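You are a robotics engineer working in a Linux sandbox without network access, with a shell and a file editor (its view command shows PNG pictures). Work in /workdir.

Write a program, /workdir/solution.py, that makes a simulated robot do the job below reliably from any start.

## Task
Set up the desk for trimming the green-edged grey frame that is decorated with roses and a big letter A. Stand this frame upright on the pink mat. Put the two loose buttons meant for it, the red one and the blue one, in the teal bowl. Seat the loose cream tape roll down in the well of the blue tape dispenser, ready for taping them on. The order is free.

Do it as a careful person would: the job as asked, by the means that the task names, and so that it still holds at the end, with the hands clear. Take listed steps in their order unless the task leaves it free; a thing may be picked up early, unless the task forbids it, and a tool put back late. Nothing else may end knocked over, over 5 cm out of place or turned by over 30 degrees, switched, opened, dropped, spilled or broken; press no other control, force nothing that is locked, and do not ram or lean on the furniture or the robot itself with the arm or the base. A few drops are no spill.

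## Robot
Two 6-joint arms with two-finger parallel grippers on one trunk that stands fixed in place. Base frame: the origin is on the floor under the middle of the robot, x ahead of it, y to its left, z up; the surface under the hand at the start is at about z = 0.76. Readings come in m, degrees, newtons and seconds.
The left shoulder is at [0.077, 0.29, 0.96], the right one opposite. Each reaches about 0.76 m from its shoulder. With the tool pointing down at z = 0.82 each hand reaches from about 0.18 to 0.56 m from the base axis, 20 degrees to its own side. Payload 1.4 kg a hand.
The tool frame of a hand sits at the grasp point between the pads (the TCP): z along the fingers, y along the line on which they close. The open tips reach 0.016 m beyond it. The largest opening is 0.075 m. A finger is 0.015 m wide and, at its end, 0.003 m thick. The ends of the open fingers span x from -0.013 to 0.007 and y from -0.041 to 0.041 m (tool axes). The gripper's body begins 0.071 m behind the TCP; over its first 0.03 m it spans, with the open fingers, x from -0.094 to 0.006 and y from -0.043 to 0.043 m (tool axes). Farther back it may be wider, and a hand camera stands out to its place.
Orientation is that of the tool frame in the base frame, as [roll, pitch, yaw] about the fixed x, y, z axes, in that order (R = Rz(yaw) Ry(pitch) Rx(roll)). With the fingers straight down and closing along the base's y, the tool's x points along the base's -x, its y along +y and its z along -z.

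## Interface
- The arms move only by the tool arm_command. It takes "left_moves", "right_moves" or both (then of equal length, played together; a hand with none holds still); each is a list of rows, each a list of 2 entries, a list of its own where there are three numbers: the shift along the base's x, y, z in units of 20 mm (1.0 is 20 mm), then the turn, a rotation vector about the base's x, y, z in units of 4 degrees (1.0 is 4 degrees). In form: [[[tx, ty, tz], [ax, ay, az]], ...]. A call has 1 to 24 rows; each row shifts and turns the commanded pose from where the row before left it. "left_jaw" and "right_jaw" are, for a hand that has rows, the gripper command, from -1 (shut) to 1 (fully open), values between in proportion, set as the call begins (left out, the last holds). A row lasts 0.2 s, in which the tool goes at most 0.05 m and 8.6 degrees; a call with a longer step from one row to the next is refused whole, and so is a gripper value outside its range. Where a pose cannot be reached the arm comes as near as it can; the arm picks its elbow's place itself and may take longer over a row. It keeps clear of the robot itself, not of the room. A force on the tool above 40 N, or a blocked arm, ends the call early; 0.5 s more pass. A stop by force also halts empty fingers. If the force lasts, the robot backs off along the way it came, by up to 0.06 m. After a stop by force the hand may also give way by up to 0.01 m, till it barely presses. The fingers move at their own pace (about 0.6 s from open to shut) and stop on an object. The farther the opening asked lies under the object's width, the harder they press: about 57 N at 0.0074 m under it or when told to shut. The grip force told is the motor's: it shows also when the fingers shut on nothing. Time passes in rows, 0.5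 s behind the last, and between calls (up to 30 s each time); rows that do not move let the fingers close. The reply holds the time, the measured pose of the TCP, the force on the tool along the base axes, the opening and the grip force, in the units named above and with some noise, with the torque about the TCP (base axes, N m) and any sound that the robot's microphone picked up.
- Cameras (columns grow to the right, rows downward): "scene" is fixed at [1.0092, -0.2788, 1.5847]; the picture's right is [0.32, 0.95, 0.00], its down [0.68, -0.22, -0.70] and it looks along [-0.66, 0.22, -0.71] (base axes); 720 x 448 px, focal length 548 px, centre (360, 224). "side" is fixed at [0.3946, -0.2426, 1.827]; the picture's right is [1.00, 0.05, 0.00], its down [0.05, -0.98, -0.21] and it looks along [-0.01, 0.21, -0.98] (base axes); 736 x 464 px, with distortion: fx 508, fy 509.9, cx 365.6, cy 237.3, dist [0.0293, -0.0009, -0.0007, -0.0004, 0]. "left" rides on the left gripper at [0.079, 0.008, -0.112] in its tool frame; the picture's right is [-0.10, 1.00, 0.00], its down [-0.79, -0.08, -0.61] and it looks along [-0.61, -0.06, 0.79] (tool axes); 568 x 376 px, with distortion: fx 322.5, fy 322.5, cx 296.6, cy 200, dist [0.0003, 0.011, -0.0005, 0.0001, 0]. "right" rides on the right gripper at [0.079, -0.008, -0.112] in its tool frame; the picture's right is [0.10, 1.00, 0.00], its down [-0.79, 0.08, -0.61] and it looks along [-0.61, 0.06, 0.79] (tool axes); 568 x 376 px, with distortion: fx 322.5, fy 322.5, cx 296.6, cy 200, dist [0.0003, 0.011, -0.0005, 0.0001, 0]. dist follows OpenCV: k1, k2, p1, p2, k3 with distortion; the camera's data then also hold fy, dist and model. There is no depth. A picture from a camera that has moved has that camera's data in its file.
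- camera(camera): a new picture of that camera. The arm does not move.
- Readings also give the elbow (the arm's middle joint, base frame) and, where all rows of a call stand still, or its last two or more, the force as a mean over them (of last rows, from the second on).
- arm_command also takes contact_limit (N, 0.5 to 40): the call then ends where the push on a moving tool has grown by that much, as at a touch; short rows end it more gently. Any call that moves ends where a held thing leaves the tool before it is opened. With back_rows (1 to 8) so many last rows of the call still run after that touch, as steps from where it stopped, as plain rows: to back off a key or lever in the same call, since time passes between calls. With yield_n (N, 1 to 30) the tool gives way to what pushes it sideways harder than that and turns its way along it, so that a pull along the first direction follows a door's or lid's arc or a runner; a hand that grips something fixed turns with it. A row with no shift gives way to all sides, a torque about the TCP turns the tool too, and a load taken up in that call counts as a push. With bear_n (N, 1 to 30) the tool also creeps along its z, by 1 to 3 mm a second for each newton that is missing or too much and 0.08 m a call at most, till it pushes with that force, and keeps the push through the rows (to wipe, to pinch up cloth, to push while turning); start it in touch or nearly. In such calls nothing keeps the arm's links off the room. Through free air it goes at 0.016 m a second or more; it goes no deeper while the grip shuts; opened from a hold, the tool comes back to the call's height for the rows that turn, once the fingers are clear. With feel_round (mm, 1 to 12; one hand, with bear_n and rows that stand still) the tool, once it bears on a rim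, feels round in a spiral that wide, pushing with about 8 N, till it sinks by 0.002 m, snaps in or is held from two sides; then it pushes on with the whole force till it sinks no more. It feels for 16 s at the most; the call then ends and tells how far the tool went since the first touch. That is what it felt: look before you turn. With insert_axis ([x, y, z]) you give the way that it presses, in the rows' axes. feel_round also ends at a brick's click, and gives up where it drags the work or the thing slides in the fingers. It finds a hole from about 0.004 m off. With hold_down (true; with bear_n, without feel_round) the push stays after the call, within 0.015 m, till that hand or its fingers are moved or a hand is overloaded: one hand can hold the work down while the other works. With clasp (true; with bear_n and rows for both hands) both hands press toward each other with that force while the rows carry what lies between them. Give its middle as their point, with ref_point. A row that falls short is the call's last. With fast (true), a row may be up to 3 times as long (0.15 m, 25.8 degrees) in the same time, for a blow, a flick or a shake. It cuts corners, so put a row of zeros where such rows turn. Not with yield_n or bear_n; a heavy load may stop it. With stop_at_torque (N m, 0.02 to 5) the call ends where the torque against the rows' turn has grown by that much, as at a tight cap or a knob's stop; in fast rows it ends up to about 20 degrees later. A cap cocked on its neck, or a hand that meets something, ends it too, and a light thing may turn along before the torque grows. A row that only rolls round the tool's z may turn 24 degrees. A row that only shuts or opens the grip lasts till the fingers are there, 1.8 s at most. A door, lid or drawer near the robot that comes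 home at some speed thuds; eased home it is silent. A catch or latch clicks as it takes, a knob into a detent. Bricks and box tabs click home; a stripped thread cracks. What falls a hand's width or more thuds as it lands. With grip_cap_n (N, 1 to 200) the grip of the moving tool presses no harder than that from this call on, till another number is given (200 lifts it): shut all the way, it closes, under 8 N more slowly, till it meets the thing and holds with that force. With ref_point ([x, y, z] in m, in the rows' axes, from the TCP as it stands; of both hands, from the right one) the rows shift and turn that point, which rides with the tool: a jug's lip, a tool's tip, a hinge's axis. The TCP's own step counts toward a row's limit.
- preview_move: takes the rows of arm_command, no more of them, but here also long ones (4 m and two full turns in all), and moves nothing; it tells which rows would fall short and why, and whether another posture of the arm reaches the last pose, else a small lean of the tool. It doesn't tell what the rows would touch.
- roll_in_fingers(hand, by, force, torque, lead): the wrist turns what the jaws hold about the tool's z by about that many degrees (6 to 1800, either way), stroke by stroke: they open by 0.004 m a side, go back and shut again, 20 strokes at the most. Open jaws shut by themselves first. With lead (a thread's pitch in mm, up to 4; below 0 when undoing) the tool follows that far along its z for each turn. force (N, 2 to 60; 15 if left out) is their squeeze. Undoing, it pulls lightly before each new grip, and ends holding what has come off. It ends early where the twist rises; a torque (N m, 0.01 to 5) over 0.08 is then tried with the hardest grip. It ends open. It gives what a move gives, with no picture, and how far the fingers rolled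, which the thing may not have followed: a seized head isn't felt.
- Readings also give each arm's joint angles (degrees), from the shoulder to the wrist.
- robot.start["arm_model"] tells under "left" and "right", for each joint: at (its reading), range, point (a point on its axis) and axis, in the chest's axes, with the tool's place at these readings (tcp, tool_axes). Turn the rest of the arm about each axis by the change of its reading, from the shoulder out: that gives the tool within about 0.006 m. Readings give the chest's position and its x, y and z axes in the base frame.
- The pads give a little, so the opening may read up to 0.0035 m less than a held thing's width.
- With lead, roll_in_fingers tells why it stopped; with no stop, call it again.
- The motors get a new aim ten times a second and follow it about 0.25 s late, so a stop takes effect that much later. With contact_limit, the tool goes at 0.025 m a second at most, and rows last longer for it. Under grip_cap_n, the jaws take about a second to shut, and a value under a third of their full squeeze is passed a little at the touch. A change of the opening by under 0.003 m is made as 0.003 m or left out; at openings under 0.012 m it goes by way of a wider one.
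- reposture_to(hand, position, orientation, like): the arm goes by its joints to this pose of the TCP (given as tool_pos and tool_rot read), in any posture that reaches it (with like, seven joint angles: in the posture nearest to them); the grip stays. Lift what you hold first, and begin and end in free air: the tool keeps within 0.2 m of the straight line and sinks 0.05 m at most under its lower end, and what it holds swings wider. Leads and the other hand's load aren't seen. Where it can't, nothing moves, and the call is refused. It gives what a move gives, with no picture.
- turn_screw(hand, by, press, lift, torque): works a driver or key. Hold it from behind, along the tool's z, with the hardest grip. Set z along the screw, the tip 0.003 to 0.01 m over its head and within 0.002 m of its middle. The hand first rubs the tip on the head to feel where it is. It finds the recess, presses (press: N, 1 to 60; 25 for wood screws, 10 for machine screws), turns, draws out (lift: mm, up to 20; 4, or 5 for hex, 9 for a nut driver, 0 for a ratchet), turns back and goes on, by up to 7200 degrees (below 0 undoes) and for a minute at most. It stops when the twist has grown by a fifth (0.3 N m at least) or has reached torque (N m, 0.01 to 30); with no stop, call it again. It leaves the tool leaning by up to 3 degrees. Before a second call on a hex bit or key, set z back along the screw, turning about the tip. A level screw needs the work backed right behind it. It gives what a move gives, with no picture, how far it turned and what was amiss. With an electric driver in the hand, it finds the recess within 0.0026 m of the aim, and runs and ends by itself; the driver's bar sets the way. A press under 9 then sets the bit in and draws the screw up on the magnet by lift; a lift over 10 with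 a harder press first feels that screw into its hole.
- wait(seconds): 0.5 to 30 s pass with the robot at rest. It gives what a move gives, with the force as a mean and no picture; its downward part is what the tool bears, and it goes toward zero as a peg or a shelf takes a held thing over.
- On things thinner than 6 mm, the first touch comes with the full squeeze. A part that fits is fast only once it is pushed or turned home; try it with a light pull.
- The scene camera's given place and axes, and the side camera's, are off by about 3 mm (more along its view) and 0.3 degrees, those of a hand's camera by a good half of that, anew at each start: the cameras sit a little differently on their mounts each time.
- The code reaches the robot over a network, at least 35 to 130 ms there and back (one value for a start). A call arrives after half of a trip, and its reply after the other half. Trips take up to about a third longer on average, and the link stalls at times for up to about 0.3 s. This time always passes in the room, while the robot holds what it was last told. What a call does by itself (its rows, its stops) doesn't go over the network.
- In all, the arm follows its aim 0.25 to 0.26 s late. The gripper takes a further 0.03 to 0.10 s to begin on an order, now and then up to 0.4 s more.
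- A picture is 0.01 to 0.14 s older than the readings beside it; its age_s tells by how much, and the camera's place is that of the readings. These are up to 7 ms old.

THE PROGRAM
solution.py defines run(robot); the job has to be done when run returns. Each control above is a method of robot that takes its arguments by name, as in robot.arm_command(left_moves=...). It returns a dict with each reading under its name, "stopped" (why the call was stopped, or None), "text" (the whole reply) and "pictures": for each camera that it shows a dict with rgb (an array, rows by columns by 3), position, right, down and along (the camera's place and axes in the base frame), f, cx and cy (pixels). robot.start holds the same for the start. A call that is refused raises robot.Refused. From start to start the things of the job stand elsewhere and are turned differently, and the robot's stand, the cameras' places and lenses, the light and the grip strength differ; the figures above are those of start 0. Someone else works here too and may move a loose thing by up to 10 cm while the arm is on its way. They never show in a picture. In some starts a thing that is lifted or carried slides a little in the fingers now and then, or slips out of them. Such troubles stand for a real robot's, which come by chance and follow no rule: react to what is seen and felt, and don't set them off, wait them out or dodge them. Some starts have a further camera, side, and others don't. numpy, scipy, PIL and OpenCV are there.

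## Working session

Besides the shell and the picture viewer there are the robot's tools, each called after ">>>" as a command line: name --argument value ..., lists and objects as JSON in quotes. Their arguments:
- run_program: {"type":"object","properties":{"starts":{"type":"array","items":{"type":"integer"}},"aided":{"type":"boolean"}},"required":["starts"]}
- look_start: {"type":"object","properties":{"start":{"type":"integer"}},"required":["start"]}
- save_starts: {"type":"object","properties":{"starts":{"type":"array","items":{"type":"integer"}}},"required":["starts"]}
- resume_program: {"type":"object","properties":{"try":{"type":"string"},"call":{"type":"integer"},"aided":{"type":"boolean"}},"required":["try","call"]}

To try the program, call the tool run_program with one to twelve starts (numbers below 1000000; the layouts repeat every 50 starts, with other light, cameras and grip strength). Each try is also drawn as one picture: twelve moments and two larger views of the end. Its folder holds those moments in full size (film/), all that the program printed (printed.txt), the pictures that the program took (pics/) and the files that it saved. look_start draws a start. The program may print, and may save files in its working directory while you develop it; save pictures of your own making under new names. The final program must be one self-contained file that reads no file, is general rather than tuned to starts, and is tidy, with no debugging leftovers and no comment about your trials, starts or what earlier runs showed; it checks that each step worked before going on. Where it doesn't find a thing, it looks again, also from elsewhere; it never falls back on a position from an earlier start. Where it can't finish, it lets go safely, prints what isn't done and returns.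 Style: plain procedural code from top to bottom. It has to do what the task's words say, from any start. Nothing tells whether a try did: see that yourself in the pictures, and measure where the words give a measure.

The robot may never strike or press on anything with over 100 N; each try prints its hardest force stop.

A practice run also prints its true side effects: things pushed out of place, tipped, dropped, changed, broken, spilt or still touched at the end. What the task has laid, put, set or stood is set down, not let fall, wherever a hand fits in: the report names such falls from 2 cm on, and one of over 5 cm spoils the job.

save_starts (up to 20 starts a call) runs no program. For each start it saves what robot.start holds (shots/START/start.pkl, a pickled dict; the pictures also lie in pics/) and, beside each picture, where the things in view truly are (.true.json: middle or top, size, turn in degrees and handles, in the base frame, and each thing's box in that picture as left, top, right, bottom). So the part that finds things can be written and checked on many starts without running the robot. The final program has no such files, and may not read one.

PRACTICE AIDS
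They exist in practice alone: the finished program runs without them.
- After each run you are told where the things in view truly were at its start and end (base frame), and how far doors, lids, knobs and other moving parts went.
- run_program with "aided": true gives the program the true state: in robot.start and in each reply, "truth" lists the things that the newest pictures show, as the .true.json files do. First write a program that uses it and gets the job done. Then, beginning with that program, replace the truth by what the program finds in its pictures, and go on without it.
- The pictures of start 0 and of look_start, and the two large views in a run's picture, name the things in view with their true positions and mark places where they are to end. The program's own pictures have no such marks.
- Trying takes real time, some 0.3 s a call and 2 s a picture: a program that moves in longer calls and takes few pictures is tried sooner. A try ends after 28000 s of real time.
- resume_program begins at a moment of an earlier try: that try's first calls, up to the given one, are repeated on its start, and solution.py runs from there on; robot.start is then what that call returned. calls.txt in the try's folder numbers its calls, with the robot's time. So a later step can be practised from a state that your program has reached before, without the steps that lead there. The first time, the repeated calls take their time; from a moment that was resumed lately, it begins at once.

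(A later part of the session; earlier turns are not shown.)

```bash
cd /workdir/dev; cat src/p2.py src/p3.py
```

```text
# ---------------------------------------------------------------- pictures

CELL = 0.0015
GRID = block(np.arange(0.05, 1.0, CELL), np.arange(-0.65, 0.65, CELL), [DESK]).reshape(634, -1, 3)
FINGER = [[(0.007, 0.015, 0.003), (-0.004, 0.015, 0.003), (0.009, -0.03, 0.016), (-0.038, -0.03, 0.014)],
          [(0.009, -0.03, 0.016), (-0.038, -0.03, 0.014), (0.011, -0.072, 0.03), (-0.09, -0.066, 0.026)]]


def blur(image, sigma):
    return cv2.GaussianBlur(image, (0, 0), sigma)


def project(picture, points):
    """Pixels of points in the picture; far outside it for points that are not in front of it."""
    c = ((points - picture["pose"][:3, 3]) @ picture["pose"][:3, :3]).astype(np.float32)
    depth = np.maximum(c[..., 2], 0.005)
    x, y = np.clip(c[..., 0] / depth, -3, 3), np.clip(c[..., 1] / depth, -3, 3)
    k1, k2, p1, p2, k3 = picture["lens"]
    r2 = np.minimum(x * x + y * y, 2)
    gain = 1 + r2 * (k1 + r2 * (k2 + r2 * k3))
    u = picture["f"] * (x * gain + 2 * p1 * x * y + p2 * (r2 + 2 * x * x)) + picture["cx"]
    v = picture["fy"] * (y * gain + 2 * p2 * x * y + p1 * (r2 + 2 * y * y)) + picture["cy"]
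    return np.stack([u, v], -1).astype(np.float32)


def sample(image, pixels, smooth=cv2.INTER_LINEAR):
    """The image at the pixels (rows by columns by 2), zero outside it."""
    return cv2.remap(image, pixels, None, smooth)


def ramp(value, zero, one):
    return np.clip((value - zero) / (one - zero), 0, 1)


def hues(rgb):
    """Logarithms of red over green and of blue over green, and the brightness."""
    r, g, b = np.moveaxis(blur(rgb.astype(np.float32), 0.7) + 8, -1, 0)
    return np.log(r / g), np.log(b / g), (r + g + b) / 3 - 8


def gripper_mask(picture, hand):
    """1 where the hand's camera sees past its own gripper."""
    mask = np.ones(picture["rgb"].shape[:2], np.uint8)
    T = picture["pose"] @ inverse(arms[hand]["mount"])
    parts = [block([-0.094, 0.012], [-0.052, 0.052], [-0.068, -0.085])]
    for side in (-1, 1):
        parts += [np.array([(x, side * (gap(hand) / 2 + y), z) for x, z, thick in part for y in (0, thick)])
                  for part in FINGER]
    for part in parts:
        cv2.fillConvexPoly(mask, cv2.convexHull(np.rint(project(picture, carry(T, part))).astype(np.int32)), 0)
    return cv2.erode(mask, np.ones((9, 9), np.uint8))


def arms_mask(picture):
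    """1 where a fixed camera sees past both arms."""
    mask = np.ones(picture["rgb"].shape[:2], np.uint8)
    for hand in SIDE:
        centres, radii = arm_balls(hand, joints(hand), gap(hand))
        sizes = picture["f"] * radii / np.linalg.norm(centres - picture["pose"][:3, 3], axis=1)
        for pixel, size in zip(project(picture, centres), sizes):
            cv2.circle(mask, (int(pixel[0]), int(pixel[1])), int(size) + 2, 0, -1)
    return mask


def unpack(raw):
    u, _, vt = np.linalg.svd(np.array([raw["right"], raw["down"], raw["along"]]).T)
    lens = raw.get("dist")
    return {"rgb": np.asarray(raw["rgb"]), "pose": pose(u @ vt, raw["position"]), "f": float(raw["f"]),
            "fy": float(raw.get("fy", raw["f"])), "cx": float(raw["cx"]), "cy": float(raw["cy"]),
            "lens": [0.0] * 5 if lens is None else [float(k) for k in lens]}


def footprint(picture, points):
    """The length on the desk that one pixel covers at these points."""
    eye = picture["pose"][:3, 3]
    return ((points - eye) ** 2).sum(-1) / (eye[2] - DESK) / picture["f"]


def seen_part(picture):
    """The slice of GRID that the picture shows sharply enough."""
    coarse = GRID[::8, ::8]
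    i, j = np.nonzero(sample(picture["open"], project(picture, coarse)) * (footprint(picture, coarse) < 0.005))
    if not len(i):
        return np.s_[:32, :32]
    return np.s_[max(0, 8 * i.min() - 16):8 * i.max() + 16, max(0, 8 * j.min() - 16):8 * j.max() + 16]


def grain(picture, part):
    """The fine pattern of the desk and the mat as seen from above, and where it is valid."""
    points = GRID[part]
    pixels, size = project(picture, points), footprint(picture, points)
    r, g, b = np.moveaxis(blur(picture["rgb"].astype(np.float32), 0.8) + 1, -1, 0)
    flat = ((r > 45) & (r > 1.04 * g) & (r > 1.3 * b) & ((r > 1.9 * b) | (r > 130))).astype(np.uint8)
    flat = cv2.morphologyEx(flat, cv2.MORPH_CLOSE, np.ones((7, 7), np.uint8)) * picture["open"]
    flat = cv2.erode(flat, np.ones((3, 3), np.uint8), borderValue=0)
    valid = (sample(flat, pixels, cv2.INTER_NEAREST) * (size < 0.005)).astype(np.float32)
    light = picture["rgb"].astype(np.float32) @ np.float32([0.15, 0.7, 0.15])
    typical = np.median(size[valid > 0]) if valid.any() else CELL
    if typical < CELL:
        light = blur(light, 0.5 * CELL / typical)
    light = np.log(sample(light, pixels, cv2.INTER_CUBIC).clip(0) + 10)

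    def mean(image, sigma):
        return blur(image * valid, sigma) / (blur(valid, sigma) + 1e-4)

    detail = mean(light, 0.9) - mean(light, 3.5)
    return detail / np.sqrt(mean(detail**2, 5) + 0.008**2) * valid, valid


def add_to_map(picture):
    part = seen_part(picture)
    pattern, valid = grain(picture, part)
    weight = blur(valid, 2) * valid * (CELL / np.maximum(footprint(picture, GRID[part]), CELL)) ** 2
    total = state["weight"][part] + weight
    state["map"][part] += (pattern - state["map"][part]) * weight / (total + 1e-6)
    state["weight"][part] = total


def desk_motion(points, eye):
    """How what a camera sees at these desk points moves with a twist of the camera about its eye."""
    rays = points - eye
    slides = np.stack([axis - np.outer(rays @ axis / rays[:, 2], Z) for axis in (X, Y)], 1)
    return np.concatenate([slides, np.cross(rays[:, None], slides)], -1)


def nudge(picture, by):
    picture["pose"] = pose(twist(by)[:3, :3] @ picture["pose"][:3, :3], picture["pose"][:3, 3] + by[:3])


def match_patches(picture, reach, spread):
    """Move the picture's pose to where most of its patches agree with the map, within reach cells."""
    part, half = seen_part(picture), 12
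    pattern, valid = grain(picture, part)
    known = np.pad(state["map"], reach)[part[0].start or 0:, part[1].start or 0:]
    valid = valid * (state["weight"][part] > 0)
    corners = [(i, j) for i in range(0, len(valid) - 2 * half, half) for j in range(0, valid.shape[1] - 2 * half, half)
               if valid[i:i + 2 * half, j:j + 2 * half].mean() > 0.6]
    if len(corners) < 8:
        return
    corners = np.array(corners)[rng.permutation(len(corners))[:250]]
    wide = 2 * (half + reach)
    fits = np.array([cv2.matchTemplate(known[i:i + wide, j:j + wide], pattern[i:i + 2 * half, j:j + 2 * half],
                                       cv2.TM_CCOEFF_NORMED) for i, j in corners]).clip(0) ** 2
    motion = desk_motion(GRID[part][tuple(corners.T + half)], picture["pose"][:3, 3]) / CELL
    prior, count = np.diag(spread**-2), len(corners)

    def agreement(twists, table):
        cells = np.rint(twists @ motion.reshape(-1, 6).T).astype(int).reshape(len(twists), count, 2) + reach
        inside = ((cells >= 0) & (cells <= 2 * reach)).all(-1)
        cells = cells.clip(0, 2 * reach)
        return (table[np.arange(count), cells[..., 0], cells[..., 1]] * inside).mean(1)

    peaks = np.stack(np.unravel_index(fits.reshape(count, -1).argmax(1), fits.shape[1:]), -1) - reach
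    trust = (fits.max((1, 2)) - fits.mean((1, 2))) ** 2 + 1e-9
    picks = rng.choice(count, (3000, 3), p=trust / trust.sum())
    rows = motion[picks].reshape(-1, 6, 6).transpose(0, 2, 1)
    twists = np.linalg.solve(rows @ rows.transpose(0, 2, 1) + prior, rows @ peaks[picks].reshape(-1, 6, 1))[..., 0]
    stir = np.linalg.cholesky(np.linalg.inv(np.einsum("pab,pac->bc", motion, motion) / count + 4 * prior))
    widened = ndimage.maximum_filter(fits, (1, 3, 3))
    for step in np.repeat([1.0, 0.5, 0.25], 3):
        twists = twists[np.argsort(-agreement(twists, widened if step == 1 else fits))[:30]]
        twists = np.vstack([twists, twists[rng.integers(30, size=400)] + step * rng.normal(size=(400, 6)) @ stir.T])
    nudge(picture, twists[agreement(twists, fits).argmax()])


def register(picture, spread):
    """Lay the picture onto the map of the grain. Gives the covariance of its new pose, or None."""
    before = picture["pose"]
    if spread[3:].max() > 0.015:
        match_patches(picture, 36, spread)
    match_patches(picture, 12, spread)
    part = seen_part(picture)
    known = state["map"][part]
    for _ in range(5):
        pattern, valid = grain(picture, part)
        valid = cv2.erode(valid * (state["weight"][part] > 0), np.ones((3, 3), np.uint8))
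        energy = blur(known**2 * valid, 7) * blur(pattern**2 * valid, 7)
        weight = valid * ramp(blur(known * pattern * valid, 7) / np.sqrt(energy + 1e-4), 0.35, 0.75)
        used = weight > 0
        slope = np.stack(np.gradient((known + pattern) / 2, CELL), -1)[used]
        rows = np.einsum("pa,pab->pb", slope, desk_motion(GRID[part][used], picture["pose"][:3, 3]))
        information = rows.T * weight[used] @ rows + np.diag(spread**-2)
        nudge(picture, 1.3 * np.linalg.solve(information, rows.T * weight[used] @ (pattern - known)[used]))
    picture["quality"] = weight.sum() / max(valid.sum(), 1)
    picture["area"] = weight.sum() * CELL**2
    if picture["quality"] < 0.22 or picture["area"] < 0.001:
        picture["pose"] = before
        return None
    return 20 * np.linalg.inv(information) + np.diag([0.0004] * 3 + [0.0015] * 3) ** 2


def place_hand_picture(hand, picture):
    """Find the true pose of a hand's picture, and learn the arm's error from it (a Kalman filter)."""
    arm = arms[hand]
    q = solve_joints(hand, picture["pose"] @ inverse(arm["mount"]))
    keep = np.r_[np.ones(12), np.full(6, 0.93 * np.exp(-np.linalg.norm(q - arm["seen_at"]) / 40))]
    arm["error"], arm["seen_at"] = arm["error"] * keep, q
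    arm["doubt"] = arm["doubt"] * np.outer(keep, keep) + np.diag((1 - keep**2) * ERROR_SPREAD**2)
    expected = picture["pose"] = true_pose(hand, q) @ arm["mount"]
    picture["open"] = gripper_mask(picture, hand)
    slope = difference(true_pose(hand, q, arm["error"] + 1e-4 * np.eye(18)) @ arm["mount"], expected).T / 1e-4
    doubt = slope @ arm["doubt"] @ slope.T
    noise = register(picture, 1.5 * np.sqrt(np.diag(doubt)))
    picture["placed"] = False
    if noise is not None:
        miss = difference(picture["pose"], expected)
        picture["miss"] = miss
        picture["chi"] = miss @ np.linalg.solve(doubt + noise, miss)
        picture["placed"] = picture["chi"] < 300 * picture["quality"] ** 2 + 10
    if picture["placed"]:
        gain, before = arm["doubt"] @ slope.T @ np.linalg.inv(doubt + noise), arm["error"]
        for _ in range(3):
            miss = difference(picture["pose"], true_pose(hand, q) @ arm["mount"])
            arm["error"] = before + gain @ (miss + slope @ (arm["error"] - before))
        arm["doubt"] = arm["doubt"] - gain @ slope @ arm["doubt"]
    picture["pose"] = true_pose(hand, q) @ arm["mount"]


def look(camera):
    picture = unpack(state["robot"].camera(camera=camera)["pictures"][camera])
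    picture["camera"] = camera
    if camera in SIDE:
        place_hand_picture(camera, picture)
    else:
        picture["pose"] = state["fixed"].get(camera, picture["pose"])
        picture["open"] = arms_mask(picture)
    return picture


def fixed_views():
    return [look(camera) for camera in state["fixed"]]


# ---------------------------------------------------------------- what the things look like

COLOURS = {
    "red": lambda a, b, light: ramp(a, 0.7, 1.0) * ramp(b + 0.45 * a, -0.35, -0.1),
    "blue": lambda a, b, light: ramp(b - 0.5 * a, -0.1, 0.2) * ramp(a, 0.35, 0.15),
    "teal": lambda a, b, light: ramp(a, 0.12, -0.03) * ramp(b, -0.5, -0.3) * ramp(b + a, 0.05, -0.1) * ramp(light, 15, 35),
    "pink": lambda a, b, light: ramp(a, 0.08, 0.2) * ramp(b, -0.05, 0.04) * ramp(light, 40, 70),
    "pale": lambda a, b, light: ramp(a, 0.22, 0.06) * ramp(b, -0.35, -0.15) * ramp(light, 50, 100),
    "grey": lambda a, b, light: ramp(np.abs(a - 0.1), 0.3, 0.15) * ramp(b, -0.5, -0.3) * ramp(light, 250, 220),
    "green": lambda a, b, light: ramp(a, 0.35, 0.2) * ramp(b, -0.15, -0.3) * ramp(light, 190, 140),
    "cream": lambda a, b, light: ramp(a, 0.5, 0.3) * ramp(b, -0.7, -0.45) * ramp(b, 0.03, -0.03) * ramp(light, 60, 110),
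    "brown": lambda a, b, light: ramp(a, 0.1, 0.3) * ramp(b, -0.05, -0.2) * ramp(light, 130, 80),
    "dark": lambda a, b, light: ramp(light, 90, 45) * ramp(b, -0.9, -0.55),
    "wood": lambda a, b, light: ramp(a, 0.0, 0.1) * ramp(b + 0.7 * a, -0.12, -0.27) * ramp(light, 20, 35),
    "ground": lambda *hue: np.maximum(COLOURS["wood"](*hue), COLOURS["pink"](*hue)),
}


def ring(radius, count, height=0.0):
    angles = (np.arange(count) + 0.5) * 2 * np.pi / count
    return np.stack([radius * np.cos(angles), radius * np.sin(angles), np.full(count, height)], 1)


def spots(colour, weight, points, facing=Z, least=0.1):
    """Points that show a colour (or, with a weight below 0, don't) to an eye that they face."""
    points = np.asarray(points, float)
    return colour, weight / len(points), points, np.broadcast_to(facing, points.shape), least


def edges(points, along, facing, least=-0.15, most=2.0, weight=1.0):
    """Rows of point, direction, normal, the range of the cosine to the eye in which it shows, and weight."""
    return np.column_stack([points, np.broadcast_to(along, points.shape), np.broadcast_to(unit(facing), points.shape),
                            np.tile([least, most, weight], (len(points), 1))])


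def straight(start, end, facing, step=0.005, **options):
    start, end = np.array(start, float), np.array(end, float)
    count = max(1, round(np.linalg.norm(end - start) / step))
    return edges(start + (np.arange(count)[:, None] + 0.5) / count * (end - start), unit(end - start), facing, **options)


def button_model(colour):
    return {"spots": [spots(colour, 1, np.vstack([ring(0.004, 3, 0.004), ring(0.008, 7, 0.004)])),
                      spots(colour, -1, ring(0.018, 10))],
            "edges": edges(ring(0.011, 16, 0.003), np.cross(Z, ring(1, 16)), Z),
            "body": np.vstack([ring(0.011, 12, 0.004), [0.004 * Z]]), "step": 0.006, "yaws": [0.0]}


def bowl_model():
    wall = [ring(radius, 60, height) for radius, height in
            [(0.012, 0.008), (0.024, 0.009), (0.034, 0.013), (0.043, 0.021), (0.05, 0.032), (0.055, 0.042), (0.058, 0.046)]]
    return {"spots": [spots("teal", 1, np.vstack([ring(0.02, 6, 0.046), ring(0.042, 14, 0.046)])),
                      spots("teal", -1, ring(0.075, 16, 0.046))],
            "edges": edges(ring(0.0565, 40, 0.046), np.cross(Z, ring(1, 40)), Z),
            "body": np.vstack(wall), "step": 0.012, "yaws": [0.0]}


ROLL_RADIUS, ROLL_WIDTH = 0.0255, 0.019


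def roll_model():
    """The origin is on the desk under the roll; its axle runs along x."""
    centre, out, half = ROLL_RADIUS * Z, ring(1, 24)[:, [2, 0, 1]], ROLL_WIDTH / 2
    upper, around = out[out[:, 2] > 0.3], np.cross(X, out)
    marks = [spots("cream", 1, centre + ROLL_RADIUS * upper + x * X, upper) for x in (-0.005, 0.005)]
    marks.append(spots("cream", -1, ring(0.042, 10, ROLL_RADIUS)))
    lines = [edges(centre + ROLL_RADIUS * normals + x * X, X, normals, -0.09, 0.09)
             for normals in [ring(1, 36)[:, [2, 0, 1]]] for x in (-0.006, 0, 0.006)]
    for side in (-X, X):
        marks.append(spots("dark", 0.5, centre + 0.008 * out[::4] + half * side, side, 0.25))
        marks.append(spots("dark", 0.15, [centre + 0.014 * side], side, -0.2))
        lines.append(edges(centre + ROLL_RADIUS * out + half * side, around, out + side))
        lines.append(edges(centre + 0.0125 * out[::2] + half * side, around[::2], side, 0.2))
        lines.append(edges(centre + 0.0025 * out[::2] + 0.0135 * side, X, out[::2], -0.26, 0.26, 0.7))
    body = [centre + radius * out + x * X for x in (-half, half) for radius in (ROLL_RADIUS, 0.018)]
    return {"spots": marks, "edges": np.vstack(lines), "step": 0.008, "yaws": np.arange(0.0, 180, 30),
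            "body": np.vstack(body + [centre + ROLL_RADIUS * out, [centre - 0.0165 * X, centre + 0.0165 * X]])}


WALL_TOP, SEAT = 0.055, 0.0365


def dispenser_model():
    """The origin is on the desk under the middle of the axle's slots; x points away from the cutter."""
    marks = [spots("pale", 1, block([-0.014, 0.008, 0.018, 0.028], [-0.018, 0.018], [WALL_TOP])),
             spots("pale", 0.6, block([0.036, 0.044], [-0.012, 0, 0.012], [0.049])),
             spots("pale", 0.5, block([-0.057, -0.04], [-0.018, 0.018], [0.047])),
             spots("dark", 0.8, block([-0.014, -0.002, 0.01, 0.02], [-0.005, 0.005], [0.052])),
             spots("cream", 0.4, block([-0.05, -0.04, -0.03], [0.0], [0.0565])),
             spots("pale", -1, block([-0.05, -0.02, 0.01, 0.04], [-0.048, 0.048], [0.04]))]
    lines = [straight((0.029, -0.011, 0.053), (0.029, 0.011, 0.053), Z),
             straight((-0.023, -0.009, 0.0565), (-0.023, 0.009, 0.0565), Z),
             straight((-0.068, -0.01, 0.056), (-0.068, 0.01, 0.056), Z)]
    for s in (-1, 1):
        lines += [straight((x0, s * 0.012, WALL_TOP), (x1, s * 0.012, WALL_TOP), Z)
                  for x0, x1 in [(-0.016, -0.004), (0.004, 0.026)]]
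        lines += [straight((x, s * 0.012, WALL_TOP), (x, s * 0.0175, WALL_TOP), Z, 0.002) for x in (-0.0032, 0.0032)]
        lines += [straight((-0.003, s * 0.0175, WALL_TOP), (0.003, s * 0.0175, WALL_TOP), Z, 0.003),
                  straight((-0.058, s * 0.0095, 0.0565), (-0.025, s * 0.0095, 0.0565), Z, 0.008),
                  straight((-0.016, s * 0.024, 0.054), (0.03, s * 0.024, 0.054), Z + s * Y, 0.008),
                  straight((-0.058, s * 0.0275, 0.002), (0.043, s * 0.0275, 0.002), s * Y, 0.015, least=0.1)]
    body = block(span(-0.068, 0.052, 0.005), span(-0.026, 0.026, 0.0052), [0.01, 0.025, 0.04, WALL_TOP])
    return {"spots": marks, "edges": np.vstack(lines), "body": body, "step": 0.01, "yaws": np.arange(0.0, 360, 20)}


# The frame's board, in the frame's own axes: x across it, y up its slope, z out of its decorated face.
BOARD = shift([0, -0.047, 0]) @ turn(X, 51.0)
FEET = np.array([(-0.069, -0.047, 0), (0, -0.047, 0), (0.069, -0.047, 0), (-0.029, 0.063, 0), (0.021, 0.063, 0)])


def frame_model():
    """The origin is on the desk under the frame's middle; its strut stands toward y."""
    across, up, face = BOARD[:3, :3].T
    heights = span(0.02, 0.16, 0.028)
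    marks = [spots("grey", 1, carry(BOARD, block([-0.047, 0.05], [0.1, 0.12, 0.14], [0.011])), face, 0.2),
             spots("grey", 0.6, carry(BOARD, block(span(-0.04, 0.04, 0.02), [0.155], [0.011])), face, 0.2),
             spots("green", 0.7, carry(BOARD, block([-0.064, 0.064], heights, [0.004])), face, 0.2),
             spots("brown", 0.8, carry(BOARD, block([-0.012, 0.012], [0.05, 0.08, 0.11], [0.012])), face, 0.2),
             spots("ground", -1, carry(BOARD, block([-0.05, 0.05], heights, [0.006])), face, -0.1),
             spots("brown", 1.5, carry(BOARD, block([-0.055, 0, 0.055], heights[1:], [0.0])), -face, 0.15),
             spots("brown", 0.5, [(0, 0.052, 0.02), (0, 0.045, 0.04)], Y, 0.15),
             spots("ground", 1, carry(BOARD, block([-0.09, 0.09], heights[1:], [0.0])), Z, -1)]
    lines = []
    for left, right, top, depth, least in [(-0.069, 0.068, 0.17, 0.003, -2), (-0.057, 0.062, 0.164, 0.012, 0.1)]:
        corners = carry(BOARD, np.array([(left, 0.01, depth), (left, top, depth), (right, top, depth), (right, 0.01, depth)]))
        lines += [straight(a, b, face, 0.012, least=least) for a, b in zip(corners, corners[1:])]
    lines.append(straight(*carry(BOARD, block([-0.055, 0.06], [-0.001], [0.012])), face, 0.015, least=0.1))
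    corners = [(-0.024, 0.044, 0.05), (-0.029, 0.063, 0), (0.021, 0.063, 0), (0.017, 0.044, 0.05)]
    lines += [straight(a, b, Y + 0.3 * Z, 0.008, least=0.0) for a, b in zip(corners, corners[1:])]
    board = [block(span(-0.069, 0.069, 0.01), span(0, 0.172, 0.01), [0.0]),
             block(span(-0.058, 0.058, 0.01), span(0.003, 0.163, 0.01), [0.011]),
             block(span(-0.05, 0.04, 0.01), span(0.015, 0.145, 0.01), [0.025])]
    strut = [(x, 0.063 - 0.035 * t, 0.09 * t) for x in span(-0.029, 0.021, 0.01) for t in span(0, 1, 0.1)]
    return {"spots": marks, "edges": np.vstack(lines), "body": np.vstack([carry(BOARD, np.vstack(board)), strut]),
            "step": 0.018, "yaws": np.arange(0.0, 360, 20)}


def upper_part(model, floor):
    marks = [(colour, weight, points[points[:, 2] > floor], normals[points[:, 2] > floor], least)
             for colour, weight, points, normals, least in model["spots"] if points[:, 2].max() > floor]
    return dict(model, spots=marks, edges=model["edges"][model["edges"][:, 2] > floor])


SEATED_ROLL = upper_part(roll_model(), WALL_TOP - SEAT + ROLL_RADIUS + 0.001)
MODELS = {"frame": frame_model(), "dispenser": dispenser_model(), "bowl": bowl_model(), "roll": roll_model(),
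          "red button": button_model("red"), "blue button": button_model("blue")}


# ---------------------------------------------------------------- finding things

def colour_map(picture, colour):
    if colour not in picture:
        picture[colour] = (255 * COLOURS[colour](*hues(picture["rgb"])) * picture["open"]).astype(np.uint8)
    return picture[colour]


def edge_map(picture, level):
    """Strength and doubled direction of the picture's edges, widened more at each level."""
    if ("edges", level) not in picture:
        image = np.log(blur(picture["rgb"].astype(np.float32), 0.8) + 25)
        image = np.dstack([0.6 * image.mean(-1), image[..., 0] - image[..., 1], image[..., 2] - image[..., 1]])
        down, right = np.gradient(image, axis=(0, 1))
        xx, yy, xy = (right**2).sum(-1), (down**2).sum(-1), (right * down).sum(-1)
        field = np.dstack([xx - yy, 2 * xy]) / (1.5 * blur(xx + yy, 2) + 0.025**2)[..., None]
        field = blur(field * picture["open"][..., None], 0.7 * 2**level) * [1, 1.35, 2.2, 3.5][level]
        picture["edges", level] = (1000 * field).astype(np.int16)
    return picture["edges", level]


def judge(model, pictures, T, detail=None):
    """How well the model fits the pictures at each of the poses T, and in how many pictures it would show.

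    Colours always count; edges count too if detail gives the length (m) to which they are to fit.
    """
    colour, colour_seen, edge, edge_seen = np.zeros((4, len(T)))
    for picture in pictures:
        eye = carry(inverse(T), picture["pose"][None, :3, 3])[:, 0]
        distance = np.linalg.norm(eye, axis=1, keepdims=True)

        def cosine(points, normals):
            return (eye @ normals.T - (points * normals).sum(1)) / distance

        found, shown, due, best = np.zeros((4, len(T)))
        for name, weight, points, normals, least in model["spots"]:
            pixels, facing = project(picture, carry(T, points)), cosine(points, normals) > least
            found += weight * (sample(colour_map(picture, name), pixels) * facing).sum(1) / 255
            shown += abs(weight) * (sample(picture["open"], pixels) * facing).sum(1)
            due += abs(weight) * facing.sum(1)
            best += max(weight, 0) * facing.sum(1)
        shown /= due + 1e-6
        colour, colour_seen = colour + shown * found / (best + 1e-6), colour_seen + shown**2
        if detail is not None and shown.any():
            points, along, normals, limits = np.split(model["edges"], 4, axis=1)
            pixels = project(picture, carry(T, points))
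            dx, dy = np.moveaxis(project(picture, carry(T, points + 0.001 * along)) - pixels, -1, 0)
            length, facing = np.hypot(dx, dy) + 1e-6, cosine(points, normals)
            weight = length * limits[:, 2] * (facing > limits[:, 0]) * (facing < limits[:, 1])
            weight /= weight.sum(1, keepdims=True) + 1e-6
            level = int(np.clip(np.log2(detail * picture["f"] / distance.mean() / 1.2) + 0.5, 0, 3))
            field = sample(edge_map(picture, level), pixels) / 1000
            edge += (weight * (field[..., 0] * (dy**2 - dx**2) - field[..., 1] * 2 * dx * dy) / length**2).sum(1)
            edge_seen += (weight * sample(picture["open"], pixels)).sum(1)
    return colour / (colour_seen + 0.4) + 1.3 * edge / (edge_seen + 0.4), colour_seen


def refine(model, pictures, T, spread, axes=None):
    """Climb from the pose T to the best fit nearby. spread is a twist in the pose axes, or in the thing's own."""
    axes = T if axes is None else axes
    mean, spread, rest = np.zeros(6), np.asarray(spread, float), inverse(axes) @ T
    scale, size = spread, np.abs(model["body"][:, :2]).max()
    for _ in range(8):
        twists = mean + scale * rng.normal(size=(80, 6))
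        scores = judge(model, pictures, axes @ twist(twists) @ rest, max(scale[:3].max(), 0.5 * size * scale[3:].max()))[0]
        best = twists[np.argsort(-scores + 0.003 * ((twists / (spread + 1e-9)) ** 2).sum(1))[:10]]
        scale = 0.35 * scale + 0.65 * np.sqrt(best.var(0) + 0.5 * (best.mean(0) - mean) ** 2)
        mean = best.mean(0)
    T = axes @ twist(mean) @ rest
    (score,), (views,) = judge(model, pictures, T[None], 0.0015)
    return T, score * (views + 0.4) / (views + 0.15)


def search(model, pictures, around, reach, taken=np.zeros((0, 3)), rest=np.eye(4), keep=3):
    """The likeliest pose, and its score, of a thing that rests within reach of a place, but not on the taken points."""
    step, yaws = model["step"], model["yaws"]
    tries = block(*[middle + span(-r, r, step) for middle, r in zip(around, reach)], yaws)
    tries = tries[cKDTree(taken[:, :2]).query(tries[:, :2])[0] > 0.009]
    if not len(tries):
        return standing(*around, 0.0), 0.0
    scores = np.concatenate([judge(model, pictures, standing(*tries[i:i + 4000].T) @ rest)[0]
                             for i in range(0, len(tries), 4000)])
    tries = tries[np.argsort(-scores)[:600]]
    tries = tries[np.argsort(-judge(model, pictures, standing(*tries.T) @ rest, 0.5 * step)[0])]
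    spread, fits = [0.6 * step, 0.6 * step, 0, 0, 0, 0.2 * (len(yaws) > 1)], []
    while len(tries) and len(fits) < keep:
        fits.append(refine(model, pictures, standing(*tries[0]) @ rest, spread, standing(*tries[0])))
        apart = np.abs(tries - tries[0])
        tries = tries[(np.hypot(apart[:, 0], apart[:, 1]) > 2.2 * step) | (np.abs(apart[:, 2] - 180) < 140)]
    return best_of(fits)


def best_of(fits):
    return max(fits, key=lambda fit: fit[1])


def body(name):
    return carry(things[name], MODELS[name]["body"])


def without(picture, points):
    """A copy of the picture in which what lies behind these points counts as hidden."""
    copy = {key: picture[key] for key in ("rgb", "pose", "f", "fy", "cx", "cy", "lens")}
    outline = cv2.convexHull(project(picture, points).astype(np.int32))
    copy["open"] = picture["open"] * cv2.erode(cv2.fillConvexPoly(np.ones_like(picture["open"]), outline, 0), disc(7))
    return copy


def disc(size):
    return cv2.getStructuringElement(cv2.MORPH_ELLIPSE, (size, size))
```

```bash
cd /workdir/dev; cat src/p4.py src/p5.py; cat wrapper.py; cat exp1.py; cat lib.py
```

```text
# ---------------------------------------------------------------- the mat and the clutter

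PLAN_CELL = 0.004
PLAN = block(span(0.1, 1.0, PLAN_CELL), span(-0.66, 0.66, PLAN_CELL), [DESK]).reshape(226, -1, 3)


def share_of_views(pictures, colour):
    """For each cell of PLAN, the share of the pictures that see this colour there."""
    pixels = [project(picture, PLAN) for picture in pictures]
    shown = sum(sample(picture["open"], at) for picture, at in zip(pictures, pixels))
    found = sum(sample(cv2.medianBlur(colour_map(picture, colour), 5), at) / 255 for picture, at in zip(pictures, pixels))
    return found / (shown + 0.1)


def largest_patch(mask, worth=1.0):
    labels, count = ndimage.label(mask)
    if not count:
        return mask
    return (labels == 1 + np.argmax(ndimage.sum(mask * worth, labels, np.arange(count) + 1))).astype(np.uint8)


def filled(mask):
    hull = np.zeros_like(mask)
    return cv2.fillConvexPoly(hull, cv2.convexHull(cv2.findNonZero(mask)), 1) if mask.any() else hull


def map_desk(pictures):
    """Find the free part of the mat, and the clutter: the space through which no camera saw the bare top."""
    pink = share_of_views(pictures, "pink")
    mat = largest_patch(cv2.morphologyEx((pink > 0.6).astype(np.uint8), cv2.MORPH_OPEN, disc(7)), pink)
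    if mat.sum() * PLAN_CELL**2 < 0.015:
        return False
    state["mat"] = ndimage.distance_transform_edt(mat) * PLAN_CELL
    wood = (share_of_views(pictures, "wood") > 0.85).astype(np.uint8)
    state["desk"] = ndimage.distance_transform_edt(filled(cv2.morphologyEx(wood, cv2.MORPH_OPEN, disc(11)))) * PLAN_CELL
    columns = PLAN[::3, ::3]
    voxels = columns.reshape(-1, 1, 3) + span(0.012, 0.228, 0.012)[:, None] * Z
    free = cKDTree(np.vstack([body(name) for name in things])).query(voxels, distance_upper_bound=0.035)[0] < 1
    views = np.zeros(free.shape, int)
    for picture in pictures:
        on_mat = np.zeros_like(picture["open"])
        outline = project(picture, PLAN[mat > 0]).clip(-3000, 3000).astype(np.int32)
        cv2.fillConvexPoly(on_mat, cv2.convexHull(outline), 1)
        bare = np.maximum(colour_map(picture, "wood"), colour_map(picture, "pink") * on_mat)
        bare = cv2.morphologyEx((bare > 110).astype(np.uint8), cv2.MORPH_CLOSE, disc(3))
        pixels = project(picture, voxels)
        free |= sample(cv2.erode(bare, disc(3)), pixels, cv2.INTER_NEAREST) > 0
        views += sample(picture["open"], pixels)
    solid = (~free & (views >= 2)).reshape(columns.shape[:2] + (-1,)) & (state["desk"][::3, ::3, None] > 0.04)
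    solid = np.logical_and.accumulate(solid, axis=2)
    lying_on_mat = PLAN[cv2.erode(filled(mat), disc(7)) > mat] + 0.018 * Z
    state["clutter"] = np.vstack([voxels[solid.reshape(free.shape)], lying_on_mat])
    tall = np.kron(solid[..., 2], np.ones((3, 3)))[:PLAN.shape[0], :PLAN.shape[1]]
    state["aside"] = ndimage.distance_transform_edt(tall == 0) * PLAN_CELL
    return True


def room(table, points):
    """How far inside a region of PLAN the points lie."""
    cells = np.rint((points[..., :2] - PLAN[0, 0, :2]) / PLAN_CELL).astype(int)
    return table[cells[..., 0].clip(0, len(table) - 1), cells[..., 1].clip(0, table.shape[1] - 1)]


# ---------------------------------------------------------------- keeping clear

STAND = np.vstack([block(span(0.04, 0.16, 0.02), span(-0.44, 0.44, 0.02), [0.82, 0.855]),
                   block([0.02, 0.06, 0.1], [-0.34, -0.3, -0.26, 0.26, 0.3, 0.34], span(0.87, 1.0, 0.02)),
                   block([-0.02], [-0.02, 0.02], span(0.87, 1.5, 0.02))])
FINGER_BALLS = 26


def arm_balls(hand, q, opening):
    """Centres and radii of balls that cover the gripper and the forearm."""
    finger = [(0.003, 0.001, 0.011, 0.005), (-0.004, 0.001, 0.011, 0.005), (0.001, 0.003, 0, 0.007),
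              (-0.01, 0.003, 0, 0.007), (0, 0.006, -0.017, 0.01), (-0.02, 0.006, -0.017, 0.01)]
    finger += [(x, 0.01, -0.038, 0.013) for x in (-0.002, -0.022, -0.042)]
    finger += [(x, 0.014, -0.063, 0.017) for x in (-0.004, -0.03, -0.055, -0.08)]
    balls = [(x, side * (opening / 2 + y), z, r) for x, y, z, r in finger for side in (-1, 1)]
    balls += [(x, y, -0.08, 0.026) for x in (-0.077, -0.044, -0.011) for y in (-0.028, 0, 0.028)]
    balls += [(-0.044, 0, z, 0.046) for z in (-0.12, -0.16, -0.2)]
    balls += [(0.087, 0.008 * SIDE[hand], -0.124, 0.022), (0.055, 0, -0.14, 0.018), (0.02, 0, -0.155, 0.018)]
    balls = np.array(balls)
    _, elbow, wrist = chain(hand, q + arms[hand]["error"][:6])
    forearm = elbow[..., None, :] + np.linspace(0, 1, 5)[:, None] * (wrist - elbow)[..., None, :]
    return np.concatenate([carry(true_pose(hand, q), balls[:, :3]), forearm], -2), np.r_[balls[:, 3], [0.055] * 5]


def obstacles(hand, *ignored, other_at=PARK):
    centres, radii = arm_balls(OTHER[hand], other_at, 0.075)
    shell = centres[:, None] + radii[:, None, None] * np.vstack([np.eye(3), -np.eye(3)])
    parts = [STAND, state["clutter"], shell.reshape(-1, 3)] + [body(name) for name in things if name not in ignored]
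    return cKDTree(np.vstack(parts))


def clearance(hand, q, opening, tree, load=None, touching=False):
    """The least distance from the arm, and from the points that it carries, to the desk and the obstacles."""
    centres, radii = arm_balls(hand, q, opening)
    if load is not None:
        centres, radii = np.concatenate([centres, carry(true_pose(hand, q), load)], -2), np.r_[radii, np.zeros(len(load))]
    height = centres[..., 2] - DESK + 0.03 * touching * (np.arange(len(radii)) < FINGER_BALLS)
    return (np.minimum(tree.query(centres, distance_upper_bound=0.1)[0], height) - radii).min(-1).clip(max=0.045)


def elbow_room(hand, q):
    """From 0 to 1: how wide a berth the low parts of the arm give the clutter, whose thin parts may be unseen."""
    centres, radii = arm_balls(hand, q, 0.04)
    above = np.maximum(centres[..., 2] - radii - DESK - 0.18, 0)
    return ramp((room(state["aside"], centres) - radii + 3 * above).min(-1), -0.03, 0.1)


def travel(hand, goal, speed=0.16):
    """Go to the joint readings goal by a short way that keeps clear. False if there is none, or on a stop."""
    name, grip = state["held"].get(hand, (None, None))
    tree, start = obstacles(hand, name, other_at=joints(OTHER[hand])), joints(hand)
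    load = None if name is None else carry(grip, MODELS[name]["body"][::1 + len(MODELS[name]["body"]) // 150])
    ends = clearance(hand, np.array([start, goal]), gap(hand), tree, load)
    for count, wildness in [(1, 0.0), (70, 1.0), (150, 2.0), (300, 3.0)]:
        size = wildness * rng.uniform(0.15, 1, (count, 1, 1))
        inner = start + np.sort(rng.uniform(0, 1, (count, 2, 1)), 1) * (goal - start)
        inner += size * (rng.normal(size=(count, 2, 6)) * [6, 6, 8, 9, 7, 7] + [0, -12, 0, 6, 0, 0])
        corners = np.concatenate([np.tile(start, (count, 1, 1)), inner.clip(LOW + 2, HIGH - 2), np.tile(goal, (count, 1, 1))], 1)
        ways = np.concatenate([np.linspace(corners[:, k], corners[:, k + 1], 13, axis=1) for k in range(3)], 1)
        places = true_pose(hand, ways)[..., :3, 3]
        steps = np.linalg.norm(np.diff(places, axis=1, prepend=places[:, :1]), axis=-1)
        steps += 0.002 * np.abs(np.diff(ways, axis=1, prepend=ways[:, :1])).max(-1)
        gone, free = steps.cumsum(1), clearance(hand, ways, gap(hand), tree, load)
        wanted = np.minimum(ends[0] + 0.1 * gone, ends[1] + 0.1 * (gone[:, -1:] - gone)) - 0.004
        safe = (free >= np.minimum(wanted, 0.03 - 0.006 * wildness)).all(1)
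        crowding = 1 - elbow_room(hand, ways)
        height = 0 if name is None else 8 * (places[..., 2] - places[:, [0, -1], 2].max(1, keepdims=True)).clip(0)
        cost = (steps * (1 + 6 * ramp(free, 0.03, 0) ** 2 + 2 * crowding + height)).sum(1)
        if safe.any() and (wildness or crowding.max() < crowding[0, [0, -1]].max() + 0.2):
            arrived = follow(hand, corners[np.argmin(np.where(safe, cost, np.inf)), 1:], speed)
            if np.abs(arms[hand]["aim"] - arms[hand]["drag"] - joints(hand)).max() > 1.5:
                arms[hand]["aim"] = joints(hand) + arms[hand]["drag"]
            return arrived
    return False


# ---------------------------------------------------------------- choosing grasps and places

DOWN = turn(Y, 180.0)
OPENING = {"frame": 0.058, "roll": 0.048, "red button": 0.04, "blue button": 0.04}
WIDTH = {"frame": (0.006, 0.032), "roll": (0.0145, 0.022), "red button": (0.014, 0.025), "blue button": (0.014, 0.025)}
HOME = {"frame": None, "roll": "dispenser", "red button": "bowl", "blue button": "bowl"}
BACK = shift(-0.055 * Z)
RELEASE = 0.047


def lift(name):
    return shift((0.03 if name == "frame" else 0.05) * Z)


def tips_at(place, yaw, tilt):
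    """Tool poses that put the lowest corner of the finger ends at a place, tilted about the closing line."""
    corner = np.stack([0.001 + 0.005 * np.tanh(tilt / 12), 0 * tilt, 0.016 + 0 * tilt], -1)
    return shift(place) @ turn(Z, yaw) @ DOWN @ turn(Y, tilt) @ shift(-corner)


def grasps(name):
    """Tool poses, in the thing's axes, at which it can be held, and what each costs."""
    if name == "frame":
        table = np.array([(x, lean, flip) for lean in range(-90, 91, 15) for x in (-0.045, 0.053) for flip in (-90, 90)
                          if abs(lean) <= 15 or lean * x < 0], float)
        x, lean, flip = table.T
        T = BOARD @ shift(np.stack([x, 0.154 + 0 * x, 0.006 + 0 * x], 1)) @ turn(Z, lean) @ turn(X, 90.0) @ turn(Z, flip + 90)
        return T, 0.15 * (x > 0) + 0.3 * (lean / 90) ** 2
    if name == "roll":
        yaw, tilt = block([-90.0, 90.0], span(-60, 50, 10)).T
        return tips_at((ROLL_RADIUS + 0.013) * Z, yaw, tilt), 0.4 * (tilt / 45) ** 2 + 0.3 * (tilt / 45) ** 4
    yaw, tilt = block(span(0, 345, 15), span(-24, 48, 12)).T
    return tips_at(0 * Z, yaw, tilt), 0.7 * (tilt / 45) ** 2


def berth(name, T):
    """How far, up to 0.06 m, the thing at the poses T would keep from the clutter and the other things."""
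    tree = cKDTree(np.vstack([state["clutter"]] + [body(other) for other in things if other != name]))
    points = MODELS[name]["body"]
    points = points[(points[:, 2] < 0.03) | (np.arange(len(points)) % 7 == 0)]
    return tree.query(carry(T, points), distance_upper_bound=0.06)[0].min(-1).clip(max=0.06)


def goals(name):
    """Poses at which the thing is to be let go, and what each costs."""
    if name == "frame":
        middle = PLAN[state["mat"] > 0].mean(0)
        spots_on_mat = PLAN[::2, ::2][state["mat"][::2, ::2] > 0.045]
        T = shift(spots_on_mat[:, None] + 0.002 * Z) @ turn(Z, span(0, 350, 10))
        T = T[room(state["mat"], carry(T, FEET)).min(-1) > 0.007]
        edge, free = room(state["mat"], carry(T, FEET)).min(-1), berth(name, T)
        costs = 2 * (ramp(edge, 0.022, 0.005) ** 2 + ramp(free, 0.028, 0.01) ** 2 + np.linalg.norm(T[:, :3, 3] - middle, axis=1))
        return T[free > 0.012], costs[free > 0.012]
    if name == "roll":
        return things["dispenser"] @ shift((RELEASE - ROLL_RADIUS) * Z) @ turn(Z, np.array([-90.0, 90.0])), np.zeros(2)
    yaws, heights = span(0, 345, 15), [0.016, 0.025]
    yaw, heading, tilt, height = np.vstack([block(yaws, [0], [0], heights), block(yaws, yaws[::4], [16, 32], heights)]).T
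    T = things["bowl"] @ shift(height[:, None] * Z) @ turn(Z, heading) @ turn(X, tilt) @ turn(Z, yaw - heading)
    return T, 0.4 * (tilt / 32) ** 2 + 100 * (height - heights[0])


def stations(name, T):
    """The tool at the thing, lifted with it, and drawn back from it."""
    return np.stack([T, lift(name) @ T, T @ BACK], -3)


def ease(hand, name, T):
    """How well the joints reach the stations of the tool poses T: at most 1, and very low where they don't."""
    spare = margin(joints_for(hand, stations(name, T))).min(-1)
    return np.where(spare > 1.5, ramp(spare, 0, 16) - 0.5 * (1 + T[..., 2, 2]), -99)


def space(hand, name, T, opening, tree):
    """How well the arm keeps clear at the stations of the reachable tool poses T."""
    q = joints_for(hand, stations(name, T))
    free = clearance(hand, q, opening, tree, touching=True).min(-1)
    return np.where(free > 0.002, 1.5 * ramp(free, 0, 0.02) + 1.5 * elbow_room(hand, q[:, 0]), -99)


def best_places(hand, name, holds, places, costs):
    """For each hold (a tool pose in the thing's axes) the best of the places, and its score."""
    scores = np.array([ease(hand, name, places @ hold) - costs for hold in holds])
    order = np.argsort(-scores + rng.uniform(0, 0.15, scores.shape), axis=1)[:, :max(16, 300 // len(holds))]
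    scores = np.take_along_axis(scores, order, 1)
    able = scores > -50
    tree = obstacles(hand, name, "dispenser" if name == "roll" else None)
    scores[able] += space(hand, name, (places[order] @ holds[:, None])[able], WIDTH[name][1] + 0.008, tree)
    return places[order[np.arange(len(holds)), scores.argmax(1)]], scores.max(1)


def sources(name):
    """Poses as from which the thing can be taken, and what each costs.

    Frame and roll turn a little to meet fingers that close askew, and the roll is the same all round its axle.
    """
    if name == "frame":
        pivot, (yaw, lean, spin) = shift(0.048 * Y), block(span(-24, 24, 12), [0], [0]).T
    elif name == "roll" and not resting_on(name):
        pivot, (yaw, lean, spin) = shift(0.04 * Z), block(span(-30, 30, 15), span(-24, 24, 12), span(-45, 45, 15)).T
    else:
        pivot, (yaw, lean, spin) = np.eye(4), np.zeros((3, 1))
    spun = shift(ROLL_RADIUS * Z) @ turn(X, spin) @ shift(-ROLL_RADIUS * Z)
    T = things[name] @ pivot @ turn(Z, yaw) @ turn(Y, lean) @ inverse(pivot) @ spun
    return T, np.abs(yaw) / 15 + np.abs(lean) / 10 + 0.4 * (spin / 45) ** 2


def plan_move(name, places, costs):
    """The best hand, grasp and place for moving a thing to one of the places, or None."""
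    holds, hold_costs = grasps(name)
    starts, start_costs = sources(name)
    plans = []
    for hand in SIDE:
        T = starts[:, None] @ holds
        scores = ease(hand, name, T) - hold_costs - start_costs[:, None]
        able = scores > -50
        scores[able] += space(hand, name, T[able], OPENING[name], obstacles(hand, name, resting_on(name)))
        picks = [k for k in np.argsort(-scores.max(0))[:30] if scores[:, k].max() > -50]
        if picks and len(places):
            for k, place, score in zip(picks, *best_places(hand, name, holds[picks], places, costs)):
                start = scores[:, k].argmax()
                plans.append({"name": name, "hand": hand, "hold": holds[k], "place": place, "score": score + scores[start, k],
                              "skew": inverse(things[name]) @ starts[start]})
    plans = [plan for plan in plans if plan["score"] > -50]
    return max(plans, key=lambda plan: plan["score"] + 0.3 * state["setbacks"] * rng.uniform(), default=None)


def resting_on(name):
    return "dispenser" if name == "roll" and things[name][2, 3] > DESK + 0.006 else None


def free_places(name):
    """Poses on the bare desk at which the thing could be set down, and what each costs."""
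    T = standing(*block(span(0.265, 0.615, 0.035), span(-0.32, 0.36, 0.04), span(0, 330, 30)).T)
    T = T[(room(state["desk"], T[:, :3, 3]) > 0.08) & (room(state["mat"], T[:, :3, 3]) == 0)]
    free = berth(name, T)
    costs = 2 * np.linalg.norm(T[:, :3, 3] - things[name][:3, 3], axis=1) - 0.7 * ramp(free, 0.03, 0.06)
    return T[free > 0.03], costs[free > 0.03]


def stopovers(name):
    """Free places from which one of the hands could take the thing to its goal."""
    T, free_costs = free_places(name)
    holds, hold_costs = grasps(name)
    places, costs = goals(name)
    onward = np.full(len(T), -99.0)
    for hand in SIDE if len(places) and len(T) else ():
        for hold, score in zip(holds, best_places(hand, name, holds, places, costs)[1] - hold_costs):
            if score > -50:
                onward = np.maximum(onward, ease(hand, name, T @ hold) + score)
    return T[onward > -50], (free_costs - onward)[onward > -50]


import sys; sys.path.insert(0,'/workdir/dev')
from hooks import dev_run
def run(robot): dev_run(robot)
from lib import *
import hooks, snap
def go(robot,run,call,errors):
    g={}; load_parts(g,hooks.PARTS); hooks.install(g); R=Rec(robot)
    plan,_,truth=snap.restore(g,run,call); g['state'].update(robot=R); R.truth=truth
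    globals().update({k:v for k,v in g.items() if not k.startswith('__')})
    hand=plan['hand']; note0=g['note']
    def note(tag,*a):
        T={t['name']:t for t in R.truth}; ex=''
        if 'tape roll' in T and 'tape dispenser' in T and tag in ('step','over','entered','near','down','END'):
            D=T['tape dispenser']; ex=('true',(turn(Z,-D['yaw']-90.0)[:3,:3]@(np.array(T['tape roll']['centre'])-D['centre'])-[0.007,0,-0.028]),'strip',T.get('tape strip',{}).get('foot_top_z'),D['centre'][:2])
        note0(tag,*a,*ex)
    g['note']=note
    old=inverse(things['dispenser'])@plan['place']; yaw=90.0 if old[1,0]>0 else -90.0
    plan['place']=things['dispenser']@shift((RELEASE-ROLL_RADIUS)*Z)@turn(Z,yaw)@shift(ROLL_RADIUS*Z)@pose(turn(Z,-yaw)[:3,:3]@old[:3,:3])@shift(-ROLL_RADIUS*Z)
    try:
        for ex,ey in errors:
            say('TRIAL',ex,ey)
            pictures=bring(plan); regauge(hand,pictures); keep=things['dispenser'],plan['place']
            d=shift(things['dispenser'][:3,:3]@[ex/1e3,ey/1e3,0]); things['dispenser'],plan['place']=d@keep[0],d@keep[1]
            ok=feel_in(plan,-0.0008,0.0); note('END',ok,axle(hand))
            things['dispenser'],plan['place']=keep
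            slide(hand, shift((0.1 - axle(hand)[2]) * Z) @ tool(hand), exact=False)
    finally: R.dump()
import sys, os, glob, pickle, time
sys.path.insert(0,'/workdir/dev')
def source(parts): return ''.join(open(f'/workdir/dev/src/{p}.py').read() for p in parts)
def load_parts(g, parts):
    for p in parts:
        f=f'/workdir/dev/src/{p}.py'; exec(compile(open(f).read(),f,'exec'),g)
import numpy as np
np.set_printoptions(precision=3,suppress=True,linewidth=200)
class Rec:
    def __init__(s,robot): s.r=robot; s.start=robot.start; s.Refused=robot.Refused; s.log=[]; s.truth=robot.start.get('truth')
    def __getattr__(s,n):
        f=getattr(s.r,n)
        def call(**kw):
            rep=f(**kw); s.log.append((n,kw,rep))
            if rep.get('truth'): s.truth=rep['truth']
            if n!='camera':
                h='left' if 'left_moves' in kw else 'right'; o={k:v for k,v in kw.items() if not k.endswith('_moves')}
                say(f"  #{len(s.log)} t={rep['time']:.1f} {h[0]} n={len(kw.get(h+'_moves',[]))}",o or '',rep[h+'_tool_pos'],'F',rep[h+'_contact_force'],'gap',rep[h+'_finger_gap'],rep[h+'_grasp_force'],rep['stopped'] or '',[v for k,v in rep.items() if 'sound' in k or 'hear' in k] or '')
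            return rep
        return call
    def dump(s): pickle.dump((s.start,s.log),open('log.pkl','wb'))
class Done(Exception): pass
class Replay:
    class Refused(Exception): pass
    def __init__(s,run):
        s.start,s.log=pickle.load(open(glob.glob(f'/workdir/runs/{run}/log.pkl')[0],'rb')); s.i=0; s.truth=s.start.get('truth')
    def __getattr__(s,n):
        def call(**kw):
            if s.i>=len(s.log) or s.log[s.i][0]!=n: raise Done(s.i)
            s.i+=1; rep=s.log[s.i-1][2]
            if rep.get('truth'): s.truth=rep['truth']
            return rep
        return call
SAY=['say.txt']
def say(*a):
    if SAY[0] is None: print(*a)
    else:
        with open(SAY[0],'a') as f: print(*a,file=f)
```

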